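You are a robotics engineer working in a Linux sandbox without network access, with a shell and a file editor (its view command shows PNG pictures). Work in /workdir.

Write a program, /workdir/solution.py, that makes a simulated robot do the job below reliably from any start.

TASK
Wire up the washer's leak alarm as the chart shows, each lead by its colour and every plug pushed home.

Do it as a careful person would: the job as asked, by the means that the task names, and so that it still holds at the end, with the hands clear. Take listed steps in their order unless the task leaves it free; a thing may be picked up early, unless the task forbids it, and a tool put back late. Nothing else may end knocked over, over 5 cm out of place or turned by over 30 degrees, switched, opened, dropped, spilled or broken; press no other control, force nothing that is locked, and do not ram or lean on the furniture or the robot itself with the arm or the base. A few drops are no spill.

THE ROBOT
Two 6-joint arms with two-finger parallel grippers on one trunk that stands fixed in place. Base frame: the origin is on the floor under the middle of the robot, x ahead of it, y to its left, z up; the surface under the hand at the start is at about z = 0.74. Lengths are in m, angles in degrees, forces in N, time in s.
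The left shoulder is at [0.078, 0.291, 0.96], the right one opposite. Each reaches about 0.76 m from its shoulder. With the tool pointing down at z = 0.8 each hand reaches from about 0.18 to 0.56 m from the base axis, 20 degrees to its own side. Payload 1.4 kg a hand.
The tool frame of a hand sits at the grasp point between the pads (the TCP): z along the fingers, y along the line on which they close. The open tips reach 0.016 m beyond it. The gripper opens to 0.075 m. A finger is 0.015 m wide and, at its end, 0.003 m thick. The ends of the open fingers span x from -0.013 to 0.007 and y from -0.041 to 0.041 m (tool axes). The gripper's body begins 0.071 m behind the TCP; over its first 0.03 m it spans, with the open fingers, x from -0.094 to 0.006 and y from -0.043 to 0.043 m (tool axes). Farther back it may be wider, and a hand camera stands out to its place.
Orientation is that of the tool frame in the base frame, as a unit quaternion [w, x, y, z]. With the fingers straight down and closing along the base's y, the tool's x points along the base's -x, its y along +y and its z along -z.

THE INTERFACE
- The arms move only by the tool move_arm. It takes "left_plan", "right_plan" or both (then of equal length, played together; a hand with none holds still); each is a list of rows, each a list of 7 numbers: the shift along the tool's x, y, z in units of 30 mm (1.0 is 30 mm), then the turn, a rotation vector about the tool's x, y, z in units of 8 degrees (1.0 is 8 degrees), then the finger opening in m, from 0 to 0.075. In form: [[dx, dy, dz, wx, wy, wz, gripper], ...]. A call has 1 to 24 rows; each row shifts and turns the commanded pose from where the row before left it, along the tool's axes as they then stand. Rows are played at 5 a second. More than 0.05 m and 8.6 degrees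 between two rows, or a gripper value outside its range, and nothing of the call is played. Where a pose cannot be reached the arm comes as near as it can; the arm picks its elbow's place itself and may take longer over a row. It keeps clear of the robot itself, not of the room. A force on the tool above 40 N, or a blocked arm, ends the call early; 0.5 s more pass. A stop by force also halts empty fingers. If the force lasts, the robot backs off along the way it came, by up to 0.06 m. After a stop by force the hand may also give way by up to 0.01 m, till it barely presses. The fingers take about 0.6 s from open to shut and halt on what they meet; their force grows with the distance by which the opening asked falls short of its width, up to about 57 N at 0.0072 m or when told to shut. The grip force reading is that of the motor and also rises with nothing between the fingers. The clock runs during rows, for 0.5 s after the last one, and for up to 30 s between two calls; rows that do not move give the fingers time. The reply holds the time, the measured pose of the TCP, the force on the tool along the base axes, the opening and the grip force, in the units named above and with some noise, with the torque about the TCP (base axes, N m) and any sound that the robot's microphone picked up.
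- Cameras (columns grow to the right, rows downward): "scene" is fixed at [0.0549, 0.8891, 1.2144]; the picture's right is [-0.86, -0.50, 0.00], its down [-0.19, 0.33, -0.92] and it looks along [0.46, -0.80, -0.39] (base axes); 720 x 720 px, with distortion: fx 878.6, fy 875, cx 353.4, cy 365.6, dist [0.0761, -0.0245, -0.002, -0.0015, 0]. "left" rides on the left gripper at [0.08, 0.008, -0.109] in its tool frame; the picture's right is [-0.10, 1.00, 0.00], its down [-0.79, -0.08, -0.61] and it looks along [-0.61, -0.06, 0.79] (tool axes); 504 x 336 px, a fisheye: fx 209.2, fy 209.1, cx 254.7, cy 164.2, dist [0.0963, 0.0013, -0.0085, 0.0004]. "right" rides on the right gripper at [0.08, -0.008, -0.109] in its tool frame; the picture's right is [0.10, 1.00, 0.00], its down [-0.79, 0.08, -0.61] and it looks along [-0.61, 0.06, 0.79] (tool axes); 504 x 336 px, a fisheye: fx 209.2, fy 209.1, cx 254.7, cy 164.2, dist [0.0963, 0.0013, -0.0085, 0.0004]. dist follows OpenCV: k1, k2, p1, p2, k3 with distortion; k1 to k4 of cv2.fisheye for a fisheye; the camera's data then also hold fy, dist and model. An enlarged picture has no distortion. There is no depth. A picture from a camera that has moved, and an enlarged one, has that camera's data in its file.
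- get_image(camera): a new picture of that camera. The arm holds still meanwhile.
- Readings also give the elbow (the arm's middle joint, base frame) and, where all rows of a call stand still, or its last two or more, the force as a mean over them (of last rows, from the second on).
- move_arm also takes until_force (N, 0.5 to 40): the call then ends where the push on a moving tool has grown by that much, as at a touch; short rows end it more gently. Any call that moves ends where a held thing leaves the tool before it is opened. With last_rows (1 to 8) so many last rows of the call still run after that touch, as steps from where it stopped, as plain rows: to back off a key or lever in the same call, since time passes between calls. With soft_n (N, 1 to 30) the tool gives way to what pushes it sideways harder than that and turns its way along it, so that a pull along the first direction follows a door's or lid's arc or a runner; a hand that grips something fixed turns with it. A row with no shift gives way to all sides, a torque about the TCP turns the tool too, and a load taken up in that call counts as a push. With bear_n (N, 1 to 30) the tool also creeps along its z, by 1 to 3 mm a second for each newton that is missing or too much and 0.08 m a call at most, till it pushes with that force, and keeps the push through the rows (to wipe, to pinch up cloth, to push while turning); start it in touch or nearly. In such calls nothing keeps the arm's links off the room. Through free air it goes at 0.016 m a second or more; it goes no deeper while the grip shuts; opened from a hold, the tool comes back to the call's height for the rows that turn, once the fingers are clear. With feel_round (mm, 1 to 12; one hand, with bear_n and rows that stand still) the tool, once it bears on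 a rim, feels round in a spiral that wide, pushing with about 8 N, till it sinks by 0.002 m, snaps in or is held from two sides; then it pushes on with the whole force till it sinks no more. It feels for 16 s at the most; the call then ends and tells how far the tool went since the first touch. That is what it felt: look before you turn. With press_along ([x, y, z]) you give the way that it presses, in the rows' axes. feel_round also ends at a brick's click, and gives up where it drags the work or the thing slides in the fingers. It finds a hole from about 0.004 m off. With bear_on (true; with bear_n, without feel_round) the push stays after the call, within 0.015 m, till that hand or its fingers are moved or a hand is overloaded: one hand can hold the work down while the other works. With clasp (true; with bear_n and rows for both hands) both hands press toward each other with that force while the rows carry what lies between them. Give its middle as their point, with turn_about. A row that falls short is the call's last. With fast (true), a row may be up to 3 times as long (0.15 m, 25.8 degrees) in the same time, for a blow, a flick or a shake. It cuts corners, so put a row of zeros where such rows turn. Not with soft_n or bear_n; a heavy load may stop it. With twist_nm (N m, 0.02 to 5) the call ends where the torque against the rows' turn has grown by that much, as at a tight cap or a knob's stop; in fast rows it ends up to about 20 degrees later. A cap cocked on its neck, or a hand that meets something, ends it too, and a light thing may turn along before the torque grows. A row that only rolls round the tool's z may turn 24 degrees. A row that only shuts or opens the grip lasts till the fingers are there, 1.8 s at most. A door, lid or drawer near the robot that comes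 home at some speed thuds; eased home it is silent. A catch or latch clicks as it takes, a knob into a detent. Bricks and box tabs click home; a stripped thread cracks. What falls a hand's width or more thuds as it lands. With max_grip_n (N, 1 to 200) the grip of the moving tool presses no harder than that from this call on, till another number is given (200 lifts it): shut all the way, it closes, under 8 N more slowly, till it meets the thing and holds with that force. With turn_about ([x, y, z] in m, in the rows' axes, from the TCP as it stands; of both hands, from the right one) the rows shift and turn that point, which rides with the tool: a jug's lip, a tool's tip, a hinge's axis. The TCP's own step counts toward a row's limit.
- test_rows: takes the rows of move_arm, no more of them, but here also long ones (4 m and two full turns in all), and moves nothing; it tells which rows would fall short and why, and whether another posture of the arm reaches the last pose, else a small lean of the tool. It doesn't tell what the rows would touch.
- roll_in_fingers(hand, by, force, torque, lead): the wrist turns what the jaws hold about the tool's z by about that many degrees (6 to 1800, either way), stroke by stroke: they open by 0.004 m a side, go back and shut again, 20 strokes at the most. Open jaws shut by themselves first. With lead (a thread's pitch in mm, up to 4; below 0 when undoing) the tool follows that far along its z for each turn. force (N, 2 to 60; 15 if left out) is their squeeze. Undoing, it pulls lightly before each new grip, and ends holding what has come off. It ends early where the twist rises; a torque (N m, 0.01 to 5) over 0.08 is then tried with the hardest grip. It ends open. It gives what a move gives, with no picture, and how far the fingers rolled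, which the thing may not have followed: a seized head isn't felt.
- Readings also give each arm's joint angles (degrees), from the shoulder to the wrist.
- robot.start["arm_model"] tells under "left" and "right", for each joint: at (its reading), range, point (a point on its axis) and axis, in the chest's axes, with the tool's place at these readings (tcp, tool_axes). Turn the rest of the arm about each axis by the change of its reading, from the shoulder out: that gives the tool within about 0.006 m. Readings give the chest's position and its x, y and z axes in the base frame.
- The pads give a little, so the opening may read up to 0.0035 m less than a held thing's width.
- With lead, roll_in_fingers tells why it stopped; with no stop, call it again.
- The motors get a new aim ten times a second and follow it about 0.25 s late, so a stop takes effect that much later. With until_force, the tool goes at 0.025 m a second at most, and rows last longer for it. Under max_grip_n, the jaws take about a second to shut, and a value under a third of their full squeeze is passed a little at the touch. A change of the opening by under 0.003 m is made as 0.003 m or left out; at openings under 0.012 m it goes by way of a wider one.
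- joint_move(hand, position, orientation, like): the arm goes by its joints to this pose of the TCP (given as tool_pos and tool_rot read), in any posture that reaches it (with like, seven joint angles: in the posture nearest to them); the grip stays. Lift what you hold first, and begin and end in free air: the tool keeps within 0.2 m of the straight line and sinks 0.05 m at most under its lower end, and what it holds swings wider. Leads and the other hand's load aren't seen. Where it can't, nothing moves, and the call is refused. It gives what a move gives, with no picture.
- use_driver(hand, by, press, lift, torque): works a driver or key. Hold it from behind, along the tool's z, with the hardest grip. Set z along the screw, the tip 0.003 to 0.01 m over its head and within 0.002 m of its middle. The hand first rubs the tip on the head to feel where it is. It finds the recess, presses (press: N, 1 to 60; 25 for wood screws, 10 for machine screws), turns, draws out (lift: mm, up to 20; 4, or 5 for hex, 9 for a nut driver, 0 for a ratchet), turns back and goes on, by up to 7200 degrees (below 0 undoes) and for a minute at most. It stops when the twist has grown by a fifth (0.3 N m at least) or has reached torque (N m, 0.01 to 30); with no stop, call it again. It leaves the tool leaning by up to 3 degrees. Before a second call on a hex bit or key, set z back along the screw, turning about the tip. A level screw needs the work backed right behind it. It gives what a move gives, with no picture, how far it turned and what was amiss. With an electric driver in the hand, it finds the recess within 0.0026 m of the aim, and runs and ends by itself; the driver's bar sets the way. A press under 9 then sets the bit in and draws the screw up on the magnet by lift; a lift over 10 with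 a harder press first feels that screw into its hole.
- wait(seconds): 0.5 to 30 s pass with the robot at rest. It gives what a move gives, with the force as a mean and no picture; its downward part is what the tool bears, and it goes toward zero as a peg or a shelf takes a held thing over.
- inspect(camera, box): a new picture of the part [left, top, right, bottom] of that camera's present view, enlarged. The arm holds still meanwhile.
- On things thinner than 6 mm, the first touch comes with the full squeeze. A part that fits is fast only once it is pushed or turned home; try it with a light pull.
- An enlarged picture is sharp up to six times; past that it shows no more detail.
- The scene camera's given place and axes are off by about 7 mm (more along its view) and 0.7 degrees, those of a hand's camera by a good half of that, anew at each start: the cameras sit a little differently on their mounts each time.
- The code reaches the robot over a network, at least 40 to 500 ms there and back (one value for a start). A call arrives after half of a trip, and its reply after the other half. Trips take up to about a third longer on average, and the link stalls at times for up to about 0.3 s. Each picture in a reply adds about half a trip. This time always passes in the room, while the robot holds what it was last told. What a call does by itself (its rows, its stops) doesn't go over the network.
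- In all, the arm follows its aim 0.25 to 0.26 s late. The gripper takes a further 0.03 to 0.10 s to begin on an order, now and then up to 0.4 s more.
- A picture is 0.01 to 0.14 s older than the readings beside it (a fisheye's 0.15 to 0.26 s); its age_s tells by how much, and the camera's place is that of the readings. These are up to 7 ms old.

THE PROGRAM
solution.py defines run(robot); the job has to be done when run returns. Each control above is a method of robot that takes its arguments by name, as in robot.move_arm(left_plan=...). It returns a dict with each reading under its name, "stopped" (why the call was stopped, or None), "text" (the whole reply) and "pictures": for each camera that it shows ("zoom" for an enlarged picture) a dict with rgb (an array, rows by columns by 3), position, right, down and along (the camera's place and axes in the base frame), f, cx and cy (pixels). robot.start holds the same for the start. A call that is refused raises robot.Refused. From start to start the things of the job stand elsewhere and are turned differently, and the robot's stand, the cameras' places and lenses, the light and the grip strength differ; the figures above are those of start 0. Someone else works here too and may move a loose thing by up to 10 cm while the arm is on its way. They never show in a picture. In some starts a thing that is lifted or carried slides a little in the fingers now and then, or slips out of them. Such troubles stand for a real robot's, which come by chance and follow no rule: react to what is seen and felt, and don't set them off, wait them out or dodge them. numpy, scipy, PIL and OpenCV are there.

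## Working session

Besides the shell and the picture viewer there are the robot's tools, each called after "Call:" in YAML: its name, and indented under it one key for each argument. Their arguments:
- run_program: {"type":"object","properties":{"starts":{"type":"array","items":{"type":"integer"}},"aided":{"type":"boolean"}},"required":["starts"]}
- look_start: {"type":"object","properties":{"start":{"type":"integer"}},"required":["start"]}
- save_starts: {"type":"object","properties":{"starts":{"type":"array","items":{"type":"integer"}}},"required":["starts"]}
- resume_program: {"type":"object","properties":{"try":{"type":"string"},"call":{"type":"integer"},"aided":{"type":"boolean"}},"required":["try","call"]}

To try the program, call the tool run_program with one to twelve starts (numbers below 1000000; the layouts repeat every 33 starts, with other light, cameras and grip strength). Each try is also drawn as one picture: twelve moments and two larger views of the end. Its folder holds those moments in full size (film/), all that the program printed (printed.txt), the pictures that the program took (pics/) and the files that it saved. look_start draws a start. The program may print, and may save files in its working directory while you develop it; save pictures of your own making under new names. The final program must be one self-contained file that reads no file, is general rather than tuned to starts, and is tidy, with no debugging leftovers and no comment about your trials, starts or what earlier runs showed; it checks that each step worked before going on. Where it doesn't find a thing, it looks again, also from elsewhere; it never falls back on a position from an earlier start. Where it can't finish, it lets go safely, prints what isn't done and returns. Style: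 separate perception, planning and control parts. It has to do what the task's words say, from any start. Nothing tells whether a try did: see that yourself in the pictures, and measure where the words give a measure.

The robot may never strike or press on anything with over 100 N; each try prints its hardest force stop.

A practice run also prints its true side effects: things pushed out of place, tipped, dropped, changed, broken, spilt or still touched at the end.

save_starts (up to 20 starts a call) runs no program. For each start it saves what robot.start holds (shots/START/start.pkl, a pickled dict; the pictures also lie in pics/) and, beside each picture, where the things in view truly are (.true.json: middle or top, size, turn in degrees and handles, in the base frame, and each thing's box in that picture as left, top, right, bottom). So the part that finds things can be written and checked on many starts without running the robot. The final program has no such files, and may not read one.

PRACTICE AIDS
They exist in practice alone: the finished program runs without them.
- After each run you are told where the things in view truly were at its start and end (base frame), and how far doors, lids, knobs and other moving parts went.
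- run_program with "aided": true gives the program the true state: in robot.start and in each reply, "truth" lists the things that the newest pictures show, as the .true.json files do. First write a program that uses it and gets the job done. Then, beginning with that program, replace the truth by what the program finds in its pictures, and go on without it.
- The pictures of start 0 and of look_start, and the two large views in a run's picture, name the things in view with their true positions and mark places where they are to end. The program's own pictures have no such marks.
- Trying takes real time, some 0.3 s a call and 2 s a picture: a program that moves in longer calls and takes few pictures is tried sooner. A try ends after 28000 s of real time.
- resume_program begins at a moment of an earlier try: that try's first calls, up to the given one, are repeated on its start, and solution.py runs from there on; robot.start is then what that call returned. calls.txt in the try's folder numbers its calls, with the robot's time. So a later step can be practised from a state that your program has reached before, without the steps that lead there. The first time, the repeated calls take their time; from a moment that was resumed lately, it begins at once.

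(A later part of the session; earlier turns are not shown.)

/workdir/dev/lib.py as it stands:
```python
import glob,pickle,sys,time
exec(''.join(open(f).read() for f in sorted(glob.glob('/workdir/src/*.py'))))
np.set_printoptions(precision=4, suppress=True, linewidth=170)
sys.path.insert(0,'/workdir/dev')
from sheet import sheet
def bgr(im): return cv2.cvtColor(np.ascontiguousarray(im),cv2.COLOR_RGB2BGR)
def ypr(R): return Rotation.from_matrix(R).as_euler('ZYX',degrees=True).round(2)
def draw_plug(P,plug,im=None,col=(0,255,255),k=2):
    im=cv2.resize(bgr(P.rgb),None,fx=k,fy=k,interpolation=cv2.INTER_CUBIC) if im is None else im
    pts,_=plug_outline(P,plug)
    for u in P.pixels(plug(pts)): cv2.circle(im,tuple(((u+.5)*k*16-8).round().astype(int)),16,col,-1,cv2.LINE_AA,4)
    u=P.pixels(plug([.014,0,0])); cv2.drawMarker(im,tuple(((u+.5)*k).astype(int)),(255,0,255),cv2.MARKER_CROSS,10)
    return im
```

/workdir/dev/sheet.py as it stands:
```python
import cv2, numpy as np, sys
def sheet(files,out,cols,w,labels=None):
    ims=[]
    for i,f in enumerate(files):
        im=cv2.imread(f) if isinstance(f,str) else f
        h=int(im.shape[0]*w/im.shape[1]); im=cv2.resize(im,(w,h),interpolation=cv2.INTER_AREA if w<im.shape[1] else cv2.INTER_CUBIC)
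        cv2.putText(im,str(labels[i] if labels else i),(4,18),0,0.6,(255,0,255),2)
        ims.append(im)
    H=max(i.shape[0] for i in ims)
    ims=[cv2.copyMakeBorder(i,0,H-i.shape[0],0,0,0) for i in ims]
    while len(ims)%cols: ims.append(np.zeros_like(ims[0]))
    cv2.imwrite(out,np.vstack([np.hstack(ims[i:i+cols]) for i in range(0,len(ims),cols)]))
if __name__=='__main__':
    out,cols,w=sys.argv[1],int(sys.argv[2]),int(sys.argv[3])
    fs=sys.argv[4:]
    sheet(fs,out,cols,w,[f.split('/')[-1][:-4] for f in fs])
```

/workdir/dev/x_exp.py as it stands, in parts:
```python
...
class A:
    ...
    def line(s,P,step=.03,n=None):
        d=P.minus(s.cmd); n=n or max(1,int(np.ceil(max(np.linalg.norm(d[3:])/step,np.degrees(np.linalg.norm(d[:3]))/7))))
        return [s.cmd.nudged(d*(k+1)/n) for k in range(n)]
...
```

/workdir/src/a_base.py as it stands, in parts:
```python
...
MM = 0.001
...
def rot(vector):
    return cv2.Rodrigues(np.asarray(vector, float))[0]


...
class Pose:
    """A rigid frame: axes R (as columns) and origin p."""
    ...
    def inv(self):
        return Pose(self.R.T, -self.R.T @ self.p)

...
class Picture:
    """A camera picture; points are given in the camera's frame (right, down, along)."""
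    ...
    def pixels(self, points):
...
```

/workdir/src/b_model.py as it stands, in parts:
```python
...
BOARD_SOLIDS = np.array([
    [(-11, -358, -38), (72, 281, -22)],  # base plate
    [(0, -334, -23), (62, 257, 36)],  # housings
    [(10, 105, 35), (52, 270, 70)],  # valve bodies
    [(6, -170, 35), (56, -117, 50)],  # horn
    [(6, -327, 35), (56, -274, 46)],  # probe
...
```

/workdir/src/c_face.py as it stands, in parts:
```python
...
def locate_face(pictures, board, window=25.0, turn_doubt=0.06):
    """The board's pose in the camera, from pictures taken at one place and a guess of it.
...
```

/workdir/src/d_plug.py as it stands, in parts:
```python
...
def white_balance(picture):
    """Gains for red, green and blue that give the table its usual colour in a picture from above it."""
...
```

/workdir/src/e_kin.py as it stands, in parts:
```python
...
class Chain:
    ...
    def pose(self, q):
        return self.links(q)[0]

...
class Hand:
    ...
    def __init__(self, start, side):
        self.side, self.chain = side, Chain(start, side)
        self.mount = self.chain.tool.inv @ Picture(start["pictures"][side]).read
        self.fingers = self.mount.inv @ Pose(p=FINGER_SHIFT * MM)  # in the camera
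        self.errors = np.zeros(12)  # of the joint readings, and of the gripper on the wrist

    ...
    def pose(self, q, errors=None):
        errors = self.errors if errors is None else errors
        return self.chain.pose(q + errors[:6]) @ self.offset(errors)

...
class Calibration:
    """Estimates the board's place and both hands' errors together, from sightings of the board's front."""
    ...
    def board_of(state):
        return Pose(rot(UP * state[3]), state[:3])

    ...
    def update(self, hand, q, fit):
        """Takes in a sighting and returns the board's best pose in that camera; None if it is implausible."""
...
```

```bash
cd /workdir; cat >> dev/lib.py <<'E'
def revive(d):
    P=Picture.__new__(Picture); P.__dict__.update(d)
    for k in ('read','pose','fingers'): setattr(P,k,Pose(*d[k]))
    return P
def load_survey(path):
    S=pickle.load(open(path,'rb')); out={}
    for k,d in S.items():
        if k in('start','state'): out[k]=d; continue
        side='left' if k.startswith('left') else 'right'
        P=out[k]=revive(d); P.side=side
        P.balanced=np.minimum(P.rgb*white_balance(Picture(S['start']['pictures'][side])),255).astype('f')
    return out
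def up(P): return bgr(P.balanced.astype('uint8'))[::-1,::-1].copy()
def grid(ims,path,cols,w,h,names=None):
    rows=(len(ims)+cols-1)//cols; out=np.full((rows*h,cols*w,3),60,'uint8')
    for i,im in enumerate(ims):
        s=min(w/im.shape[1],h/im.shape[0]); im=cv2.resize(im,(int(im.shape[1]*s),int(im.shape[0]*s)),interpolation=cv2.INTER_AREA if s<1 else cv2.INTER_CUBIC)
        if im.ndim==2: im=cv2.cvtColor(im,cv2.COLOR_GRAY2BGR)
        y,x=i//cols*h,i%cols*w; out[y:y+im.shape[0],x:x+im.shape[1]]=im
        if names: cv2.putText(out,str(names[i]),(x+3,y+14),0,.5,(255,0,255),2)
    cv2.imwrite(path,out)
E
cat > dev/t9.py <<'E'
from lib import *
S=load_survey('runs/021_start2/survey.pkl'); ks=[k for k in S if k not in('start','state')]
for k in ks: print(k,S[k].rgb.shape,S[k].focal)
grid([up(S[k]) for k in ks],'view/a.png',4,504,340,ks)
E
python dev/t9.py
```

```text
leftfingers (504, 504, 3) [466.9 466.9]
rightfingers (504, 504, 3) [468.6 468.6]
leftover (504, 504, 3) [117.5 117.5]
rightover (504, 504, 3) [117.5 117.5]
rightface-0.16 (504, 504, 3) [474.3 474.3]
rightface0.0 (504, 504, 3) [467.1 467.1]
righttable0 (504, 504, 3) [293.6 293.6]
righttable1 (504, 504, 3) [298. 298.]
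righttable2 (504, 504, 3) [258.4 258.4]
leftface0.15 (504, 504, 3) [474.3 474.3]
leftface0.0 (504, 504, 3) [479.1 479.1]
lefttable0 (504, 504, 3) [296.5 296.5]
lefttable1 (504, 504, 3) [299.5 299.5]
lefttable2 (504, 504, 3) [260.8 260.8]
```

View /workdir/view/a.png

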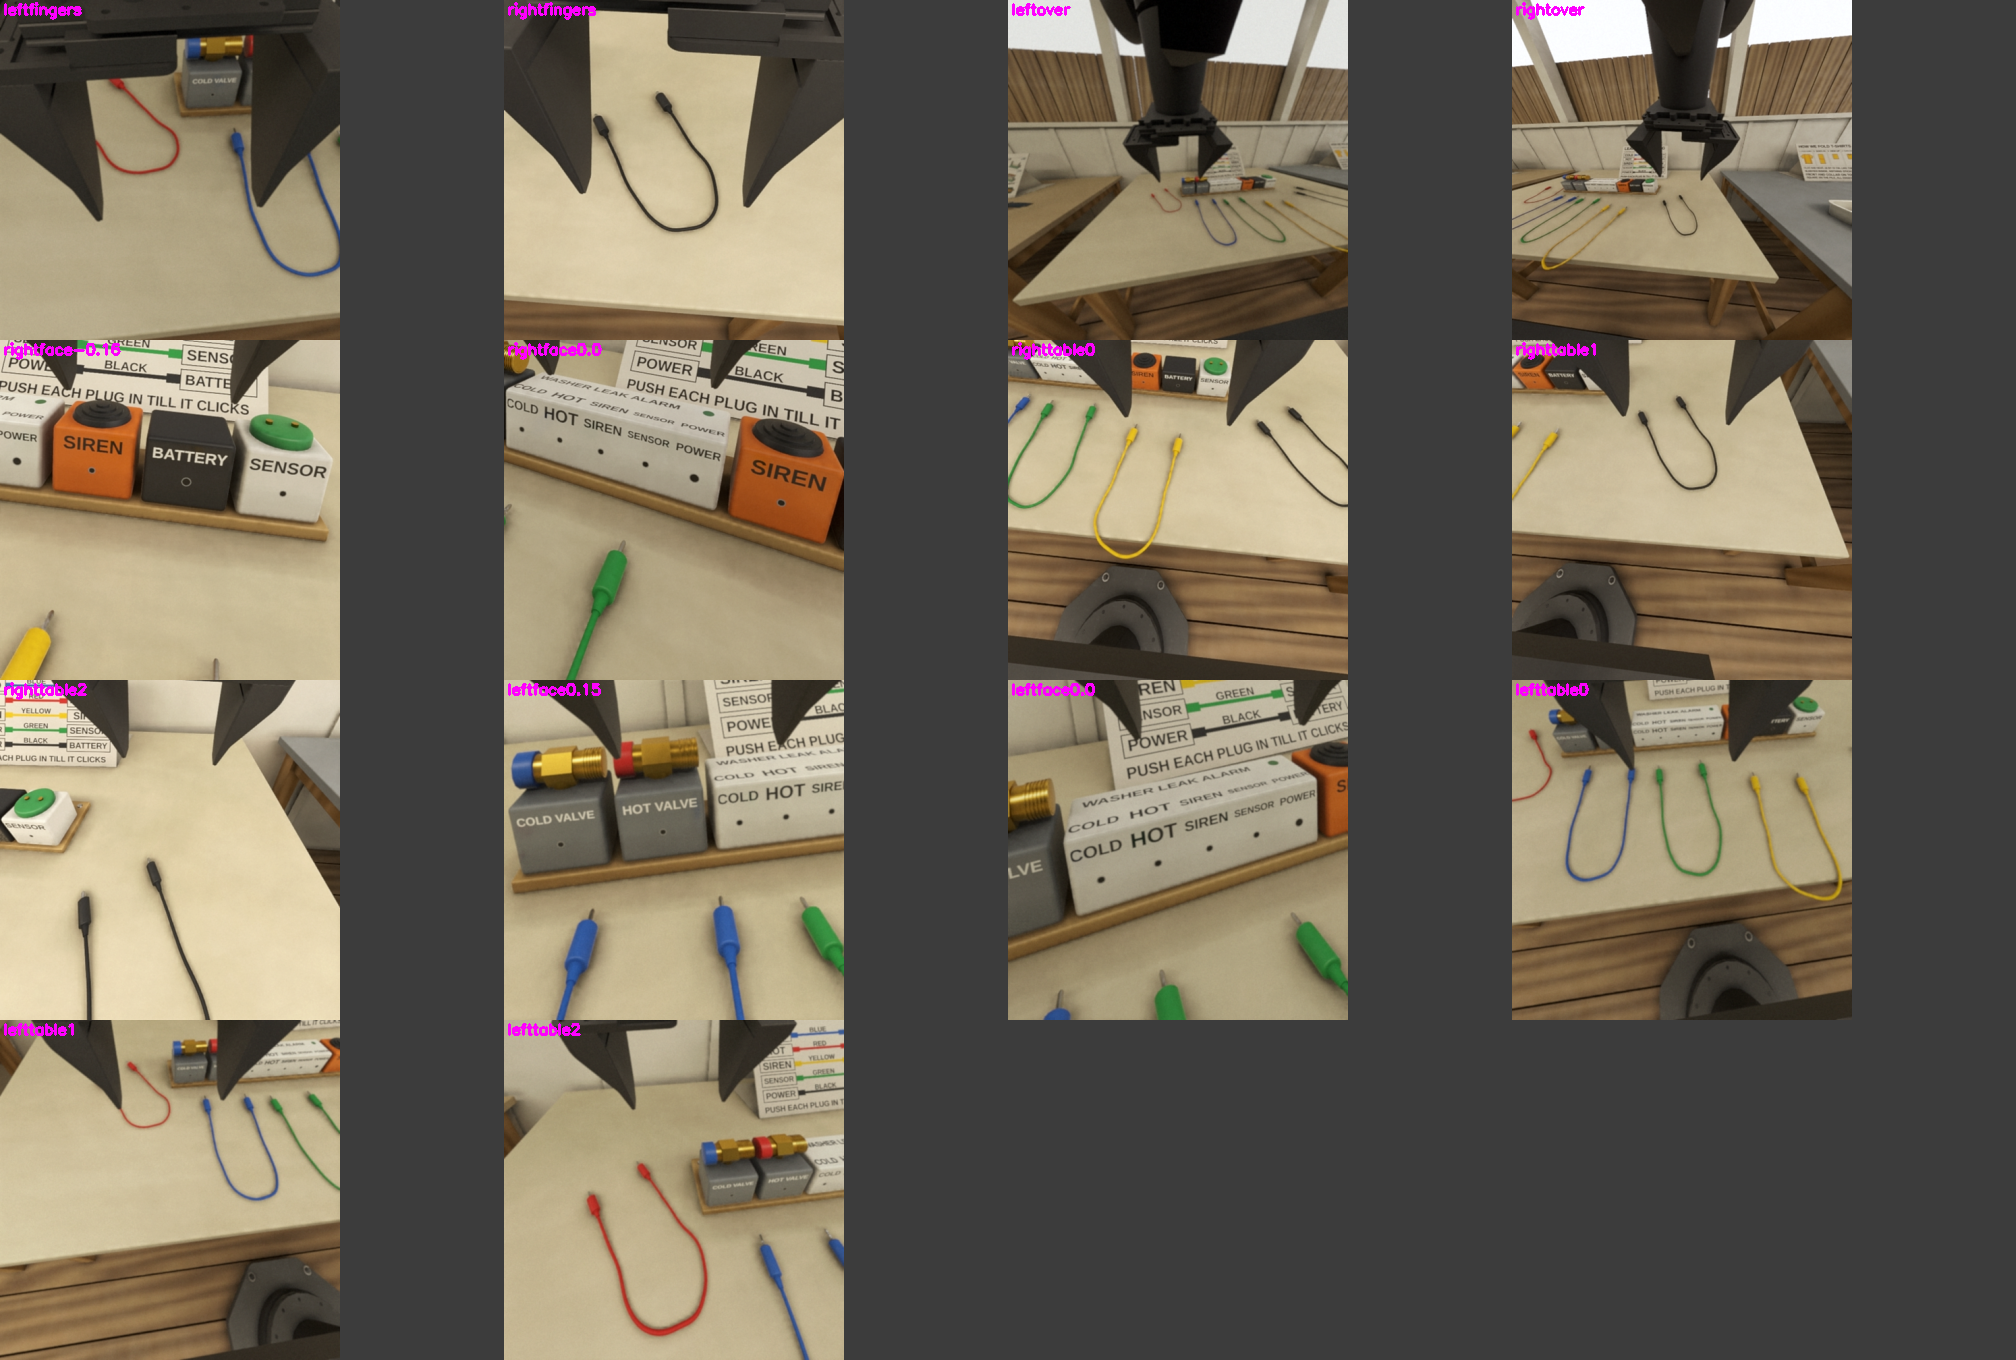

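```bash
cd /workdir; cat > dev/t10.py <<'E'
from lib import *
S=load_survey('runs/021_start0/survey.pkl'); st=S['state']
def boxes(P,B,solids,im,k):
    for lo,hi in solids:
        c=np.array([[(lo,hi)[i][0],(lo,hi)[j][1],(lo,hi)[l][2]] for i in(0,1) for j in(0,1) for l in(0,1)])*MM
        uv=P.pixels(B(c))*k
        for a in range(8):
            for b in range(a):
                if bin(a^b).count('1')==1: cv2.line(im,tuple(uv[a].astype(int)),tuple(uv[b].astype(int)),(255,0,255),1,cv2.LINE_AA)
ims=[]
B0=Calibration.board_of(st)
for k in ('rightface-0.16','leftface0.15','lefttable2','righttable2'):
    P=S[k]; f=locate_face([P],P.pose.inv@B0,window=20); B=f.board if f else P.pose.inv@B0
    im=cv2.resize(bgr(P.rgb),None,fx=1.5,fy=1.5,interpolation=cv2.INTER_CUBIC); boxes(P,B,BOARD_SOLIDS,im,1.5); ims.append(im[::-1,::-1])
P=Picture(S['start']['pictures']['scene'])
f=locate_face([P],P.pose.inv@B0,window=20); print(f is not None)
B=f.board if f else P.pose.inv@B0
im=bgr(P.rgb); boxes(P,B,BOARD_SOLIDS,im,1); ims.append(im[280:600,170:540])
C=Pose(rot([0,0,np.radians(6)]),[.721,.144,.74]); im=bgr(P.rgb); boxes(P,P.pose.inv@C,[[(-96.5,-210,0),(96.5,210,265)]],im,1); ims.append(im[150:560,0:410])
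grid(ims,'view/a.png',3,660,660)
E
python dev/t10.py
```

```text
True
```

View /workdir/view/a.png

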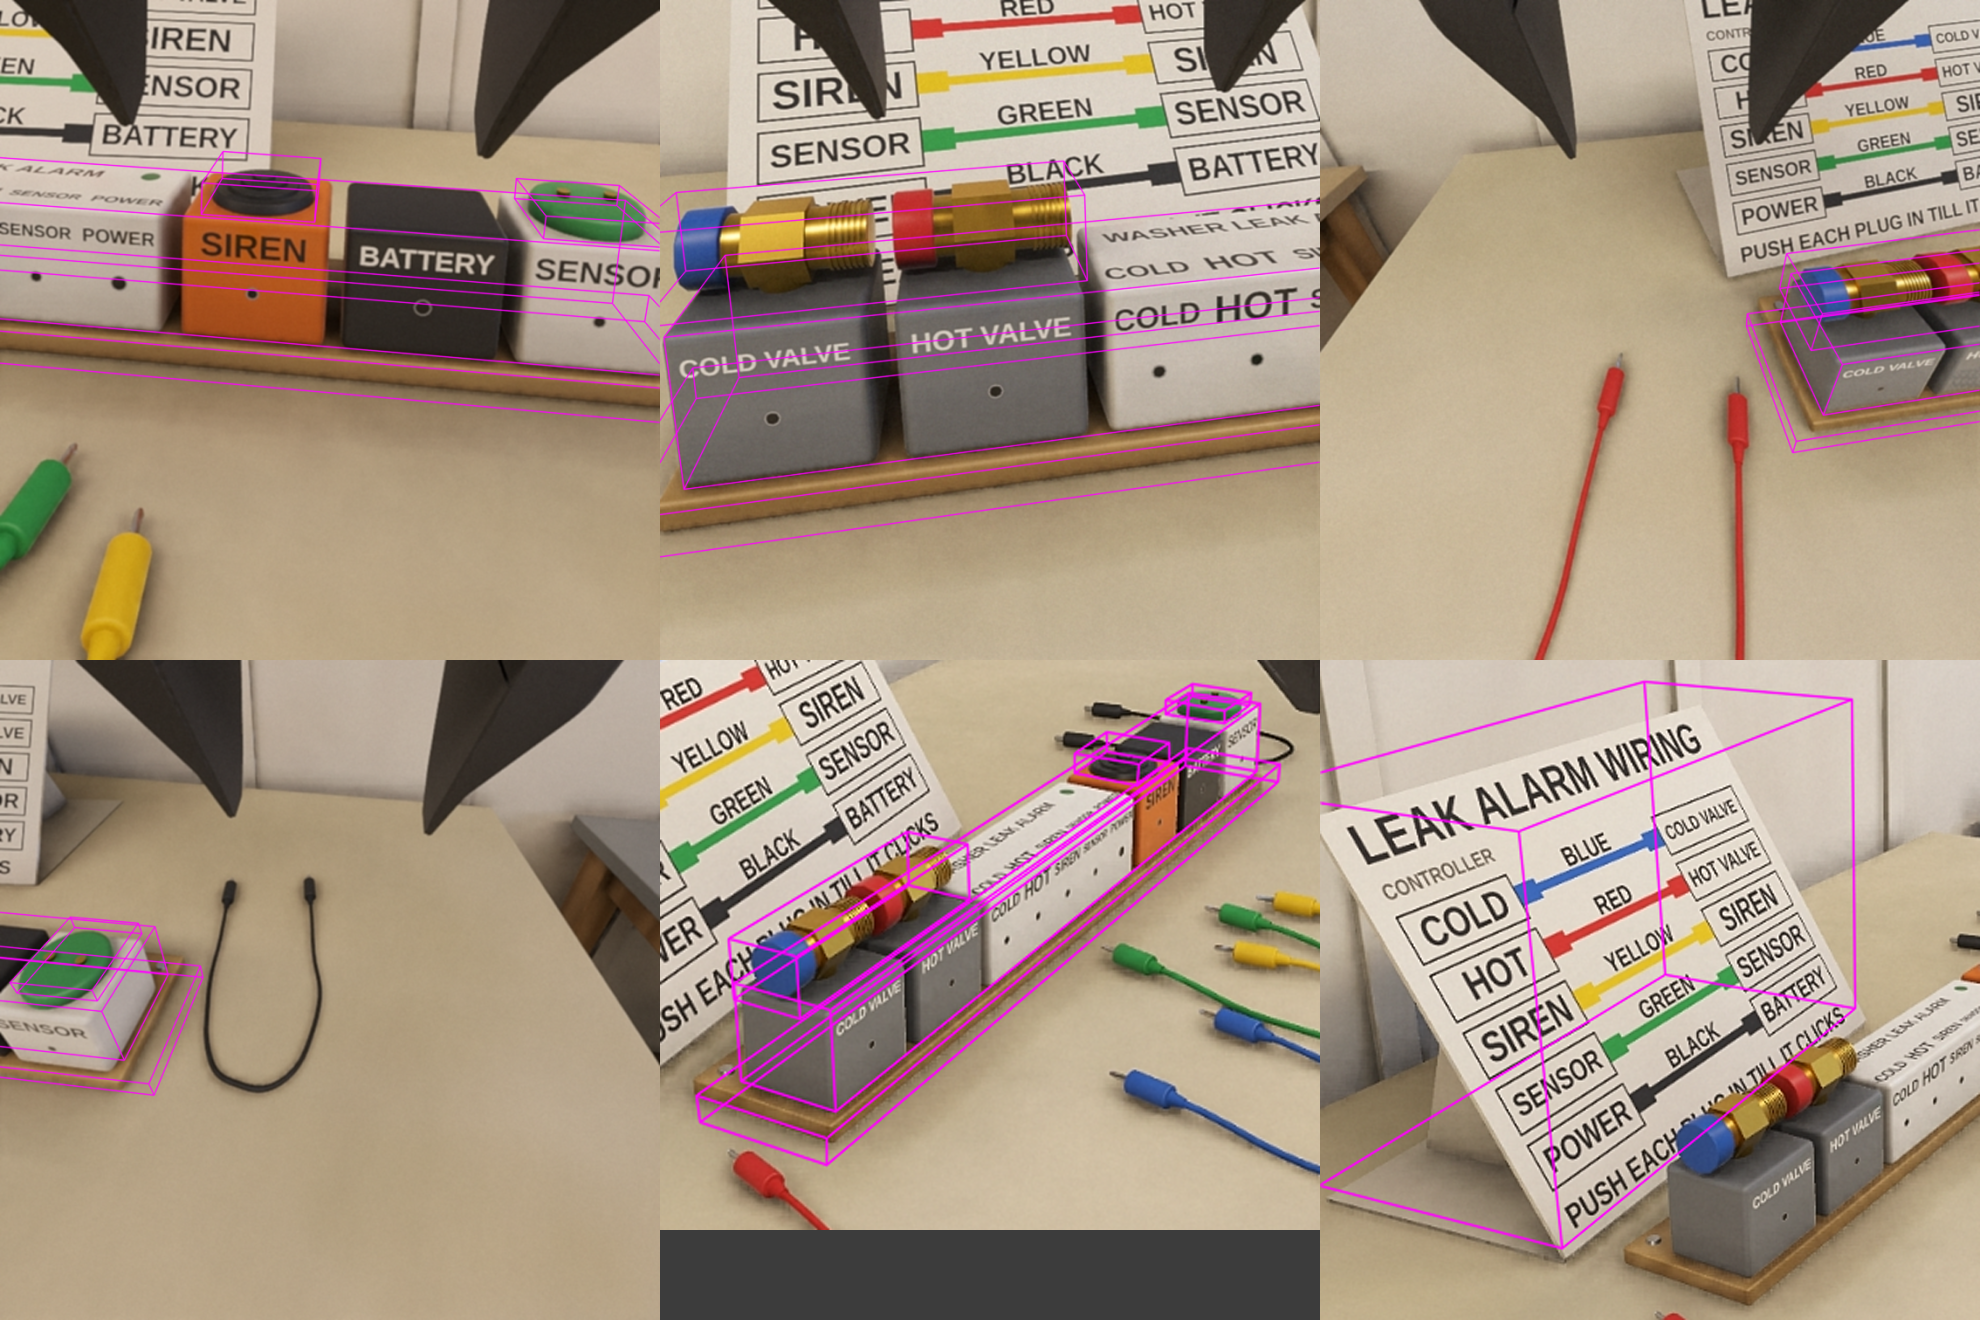

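```bash
cd /workdir && ls -la . src dev && cat src/a_base.py src/b_model.py
```

```text
.:
total 80
drwxr-xr-x  9 agent agent  4096 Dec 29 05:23 .
drwxr-xr-x 22 root  root   4096 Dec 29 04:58 ..
drwxr-xr-x  2 agent agent  4096 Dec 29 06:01 dev
drwxr-xr-x  2 agent agent  4096 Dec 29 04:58 pics
drwxr-xr-x 24 agent agent  4096 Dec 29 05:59 runs
drwxr-xr-x 35 agent agent  4096 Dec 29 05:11 shots
-rw-r--r--  1 agent agent 42778 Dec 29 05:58 solution.py
drwxr-xr-x  2 agent agent  4096 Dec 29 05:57 src
drwxr-xr-x  3 agent agent  4096 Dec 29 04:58 start0
drwxr-xr-x  2 agent agent  4096 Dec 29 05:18 view

dev:
total 10520
drwxr-xr-x 2 agent agent     4096 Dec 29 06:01 .
drwxr-xr-x 9 agent agent     4096 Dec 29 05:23 ..
-rw-r--r-- 1 agent agent 10673292 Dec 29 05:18 ba.pkl
-rw-r--r-- 1 agent agent     5048 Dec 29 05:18 ba.py
-rw-r--r-- 1 agent agent     1633 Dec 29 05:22 letters.py
-rw-r--r-- 1 agent agent     1932 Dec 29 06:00 lib.py
-rw-r--r-- 1 agent agent      898 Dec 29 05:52 plot.py
-rw-r--r-- 1 agent agent      824 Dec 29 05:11 sheet.py
-rw-r--r-- 1 agent agent      462 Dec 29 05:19 show.py
-rw-r--r-- 1 agent agent     1277 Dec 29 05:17 t1.py
-rw-r--r-- 1 agent agent     1202 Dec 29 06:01 t10.py
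-rw-r--r-- 1 agent agent     2037 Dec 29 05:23 t2.py
-rw-r--r-- 1 agent agent      634 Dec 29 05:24 t3.py
-rw-r--r-- 1 agent agent     1177 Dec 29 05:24 t4.py
-rw-r--r-- 1 agent agent     1063 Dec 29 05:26 t5.py
-rw-r--r-- 1 agent agent     1766 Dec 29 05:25 t6.py
-rw-r--r-- 1 agent agent      525 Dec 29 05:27 t7.py
-rw-r--r-- 1 agent agent      767 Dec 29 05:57 t8.py
-rw-r--r-- 1 agent agent      213 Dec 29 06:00 t9.py
-rw-r--r-- 1 agent agent     4006 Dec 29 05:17 x_base.py
-rw-r--r-- 1 agent agent     4476 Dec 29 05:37 x_exp.py
-rw-r--r-- 1 agent agent      786 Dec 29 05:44 x_push.py
-rw-r--r-- 1 agent agent     2683 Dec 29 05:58 x_survey.py

src:
total 56
drwxr-xr-x 2 agent agent  4096 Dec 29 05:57 .
drwxr-xr-x 9 agent agent  4096 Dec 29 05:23 ..
-rw-r--r-- 1 agent agent  3795 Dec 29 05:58 a_base.py
-rw-r--r-- 1 agent agent  3124 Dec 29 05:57 b_model.py
-rw-r--r-- 1 agent agent  6945 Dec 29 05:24 c_face.py
-rw-r--r-- 1 agent agent 12929 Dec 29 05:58 d_plug.py
-rw-r--r-- 1 agent agent  6638 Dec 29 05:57 e_kin.py
-rw-r--r-- 1 agent agent  6664 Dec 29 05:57 g_arm.py
"""Wires up the washer's leak alarm: every lead goes into its two sockets and is pushed home."""
from collections import namedtuple

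import cv2
import numpy as np
from scipy.optimize import least_squares
from scipy.spatial.transform import Rotation

MM = 0.001
UP = np.array([0.0, 0.0, 1.0])

# ======================================================================================
# Geometry
# ======================================================================================


def unit(v):
    return v / np.linalg.norm(v, axis=-1, keepdims=True)


def rot(vector):
    return cv2.Rodrigues(np.asarray(vector, float))[0]


def rotvec(matrix):
    return Rotation.from_matrix(matrix).as_rotvec()


def heading(yaw):
    return np.array([np.cos(yaw), np.sin(yaw), 0.0])


def wrap(angle):
    return (angle + np.pi) % (2 * np.pi) - np.pi


class Pose:
    """A rigid frame: axes R (as columns) and origin p."""

    def __init__(self, R=None, p=None):
        self.R = np.eye(3) if R is None else np.array(R, float)
        self.p = np.zeros(3) if p is None else np.array(p, float)

    def __matmul__(self, other):
        return Pose(self.R @ other.R, self.R @ other.p + self.p)

    def __call__(self, points):
        return np.asarray(points) @ self.R.T + self.p

    @property
    def inv(self):
        return Pose(self.R.T, -self.R.T @ self.p)

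    def shifted(self, by):
        return Pose(self.R, self.p + by)

    def nudged(self, step):
        """Turned about its own origin by step[:3] and shifted by step[3:], in the outer axes."""
        return Pose(rot(step[:3]) @ self.R, self.p + step[3:])

    def minus(self, other):
        return np.r_[rotvec(self.R @ other.R.T), self.p - other.p]


def tool_axes(yaw, tilt):
    """Jaws level and across the heading yaw, fingers tilted forward from straight down."""
    z = np.sin(tilt) * heading(yaw) - np.cos(tilt) * UP
    y = heading(yaw + np.pi / 2)
    return np.column_stack([np.cross(y, z), y, z])


class Picture:
    """A camera picture; points are given in the camera's frame (right, down, along)."""

    def __init__(self, data):
        self.rgb = np.asarray(data["rgb"], np.uint8)
        axes = np.column_stack([data["right"], data["down"], data["along"]])
        self.read = Pose(Rotation.from_matrix(axes).as_matrix(), data["position"])
        self.focal = np.array([data["f"], data.get("fy", data["f"])], float)
        self.centre = np.array([data["cx"], data["cy"]], float)
        self.dist = data.get("dist")
        self.fisheye = data.get("model") == "fisheye"
        self.pose = self.read

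    def pixels(self, points):
        x, y, z = np.moveaxis(np.asarray(points, float), -1, 0)
        if self.fisheye:
            r = np.maximum(np.hypot(x, y), 1e-9)
            t = np.arctan2(r, z)
            k = self.dist
            s = t * (1 + t**2 * (k[0] + t**2 * (k[1] + t**2 * (k[2] + t**2 * k[3])))) / r
            s = np.where(t < 1.15, s, 1e3 / r)
            a, b = x * s, y * s
        else:
            z = np.maximum(z, 1e-4)
            a, b = x / z, y / z
            if self.dist is not None:
                k1, k2, p1, p2, k3 = self.dist
                r2 = np.minimum(a * a + b * b, 1.0)
                s = 1 + r2 * (k1 + r2 * (k2 + r2 * k3))
                a, b = (a * s + 2 * p1 * a * b + p2 * (r2 + 2 * a * a),
                        b * s + p1 * (r2 + 2 * b * b) + 2 * p2 * a * b)
        return np.stack([a, b], -1) * self.focal + self.centre

    def inside(self, uv, margin=0):
        h, w = self.rgb.shape[:2]
        return ((uv >= margin) & (uv <= np.array([w, h]) - 1 - margin)).all(-1)


def sample(image, uv):
    uv = np.clip(uv, -1e4, 1e4).astype(np.float32)
    return cv2.remap(image, uv[..., 0], uv[..., 1], cv2.INTER_LINEAR, borderMode=cv2.BORDER_REPLICATE)


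# ======================================================================================
# What the things look like (sizes in mm)
# ======================================================================================
# Board frame: x into the front faces, y to the left along the row, z up; the origin is
# the controller's middle socket.

Socket = namedtuple("Socket", "y bore label text_z text_height face ink letters")
SOCKETS = {
    "cold valve": Socket(223.7, 2.23, "COLDVALVE", 22.9, 6.6, 110, 200, [
        (-26.3, 6.1), (-19.3, 6.6), (-12.6, 5.0), (-6.6, 5.9), (2.3, 5.9), (8.2, 6.1), (14.6, 5.0), (19.7, 6.0),
        (26.1, 5.4)]),
    "hot valve": Socket(143.1, 2.23, "HOTVALVE", 22.9, 7.6, 110, 200, [
        (-26.2, 6.5), (-18.2, 7.5), (-10.7, 6.4), (-1.0, 6.9), (5.8, 7.1), (13.1, 5.6), (19.0, 7.0), (26.3, 6.1)]),
    "controller cold": Socket(80.0, 2.23, "COLD", 22.9, 8.6, 205, 60, [
        (-13.2, 7.9), (-4.2, 8.5), (4.7, 6.3), (12.7, 7.6)]),
    "controller hot": Socket(40.0, 2.23, "HOT", 22.9, 11.2, 205, 60, [
        (-11.6, 9.4), (0.5, 11.2), (11.8, 9.5)]),
    "controller siren": Socket(0.0, 2.23, "SIREN", 22.9, 7.9, 205, 60, [
        (-14.2, 6.8), (-8.7, 1.6), (-2.8, 7.2), (5.2, 6.5), (13.0, 6.8)]),
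    "controller sensor": Socket(-40.0, 2.23, "SENSOR", 22.9, 5.9, 205, 60, [
        (-15.2, 5.0), (-9.5, 4.7), (-3.7, 5.0), (2.1, 5.0), (8.1, 5.8), (14.5, 5.2)]),
    "controller power": Socket(-80.0, 3.20, "POWER", 22.9, 6.4, 205, 60, [
        (-14.4, 5.2), (-7.8, 6.3), (-0.1, 8.6), (7.6, 5.2), (13.9, 5.5)]),
    "siren": Socket(-143.5, 2.23, "SIREN", 22.9, 11.2, 135, 60, [
        (-19.6, 9.6), (-11.8, 2.3), (-3.5, 10.1), (7.7, 9.1), (18.7, 9.5)]),
    "battery": Socket(-221.9, 3.20, "BATTERY", 22.9, 9.2, 62, 200, [
        (-25.5, 8.1), (-16.2, 8.7), (-8.4, 7.9), (-0.3, 7.9), (8.1, 7.6), (17.2, 8.3), (25.8, 8.1)]),
    "sensor": Socket(-300.5, 2.23, "SENSOR", 22.9, 9.9, 215, 60, [
        (-25.9, 8.4), (-16.1, 8.0), (-6.1, 8.4), (3.8, 8.4), (14.3, 9.9), (25.3, 8.8)]),
}

# Plug frame: x along the pin, the origin in the middle of the body's front.
BODY_RADIUS, BODY_LENGTH = 6.9, 26.0
PLUG_PROFILE = [(0.0, 6.1), (-0.7, 6.9), (-24.6, 6.9), (-25.6, 6.5), (-26.0, 5.6)]
RELIEF_PROFILE = [(-26.0, 4.1), (-36.0, 2.7)]
PIN_LENGTH = {"blue": 14.0, "red": 14.0, "yellow": 14.0, "green": 14.0, "black": 10.0}

# Tool frame: the outer edge of a finger's back, as (thickness, z), and its side view, as (x, z).
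FINGER_BACK = 6.0
FINGER_EDGE = [(2.75, 14.0), (7.5, -10.5), (12.5, -21.0)]
FINGER_SIDE = [(6.0, 16.0), (-5.5, 16.0), (-43.0, -29.0), (-94.0, -50.0), (-94.0, -71.0), (6.0, -71.0)]
FINGER_SHIFT = np.array([1.0, -0.6, -10.0])  # of this frame from the one that the arm reports

TABLE_Z = 0.74
SOCKET_HEIGHT = 38.0
# Boxes (lower and upper corner, board frame) that the hands keep out of.
BOARD_SOLIDS = np.array([
    [(-11, -358, -38), (72, 281, -22)],  # base plate
    [(0, -334, -23), (62, 257, 36)],  # housings
    [(10, 105, 35), (52, 270, 70)],  # valve bodies
    [(6, -170, 35), (56, -117, 50)],  # horn
    [(6, -327, 35), (56, -274, 46)],  # probe
], float)
```

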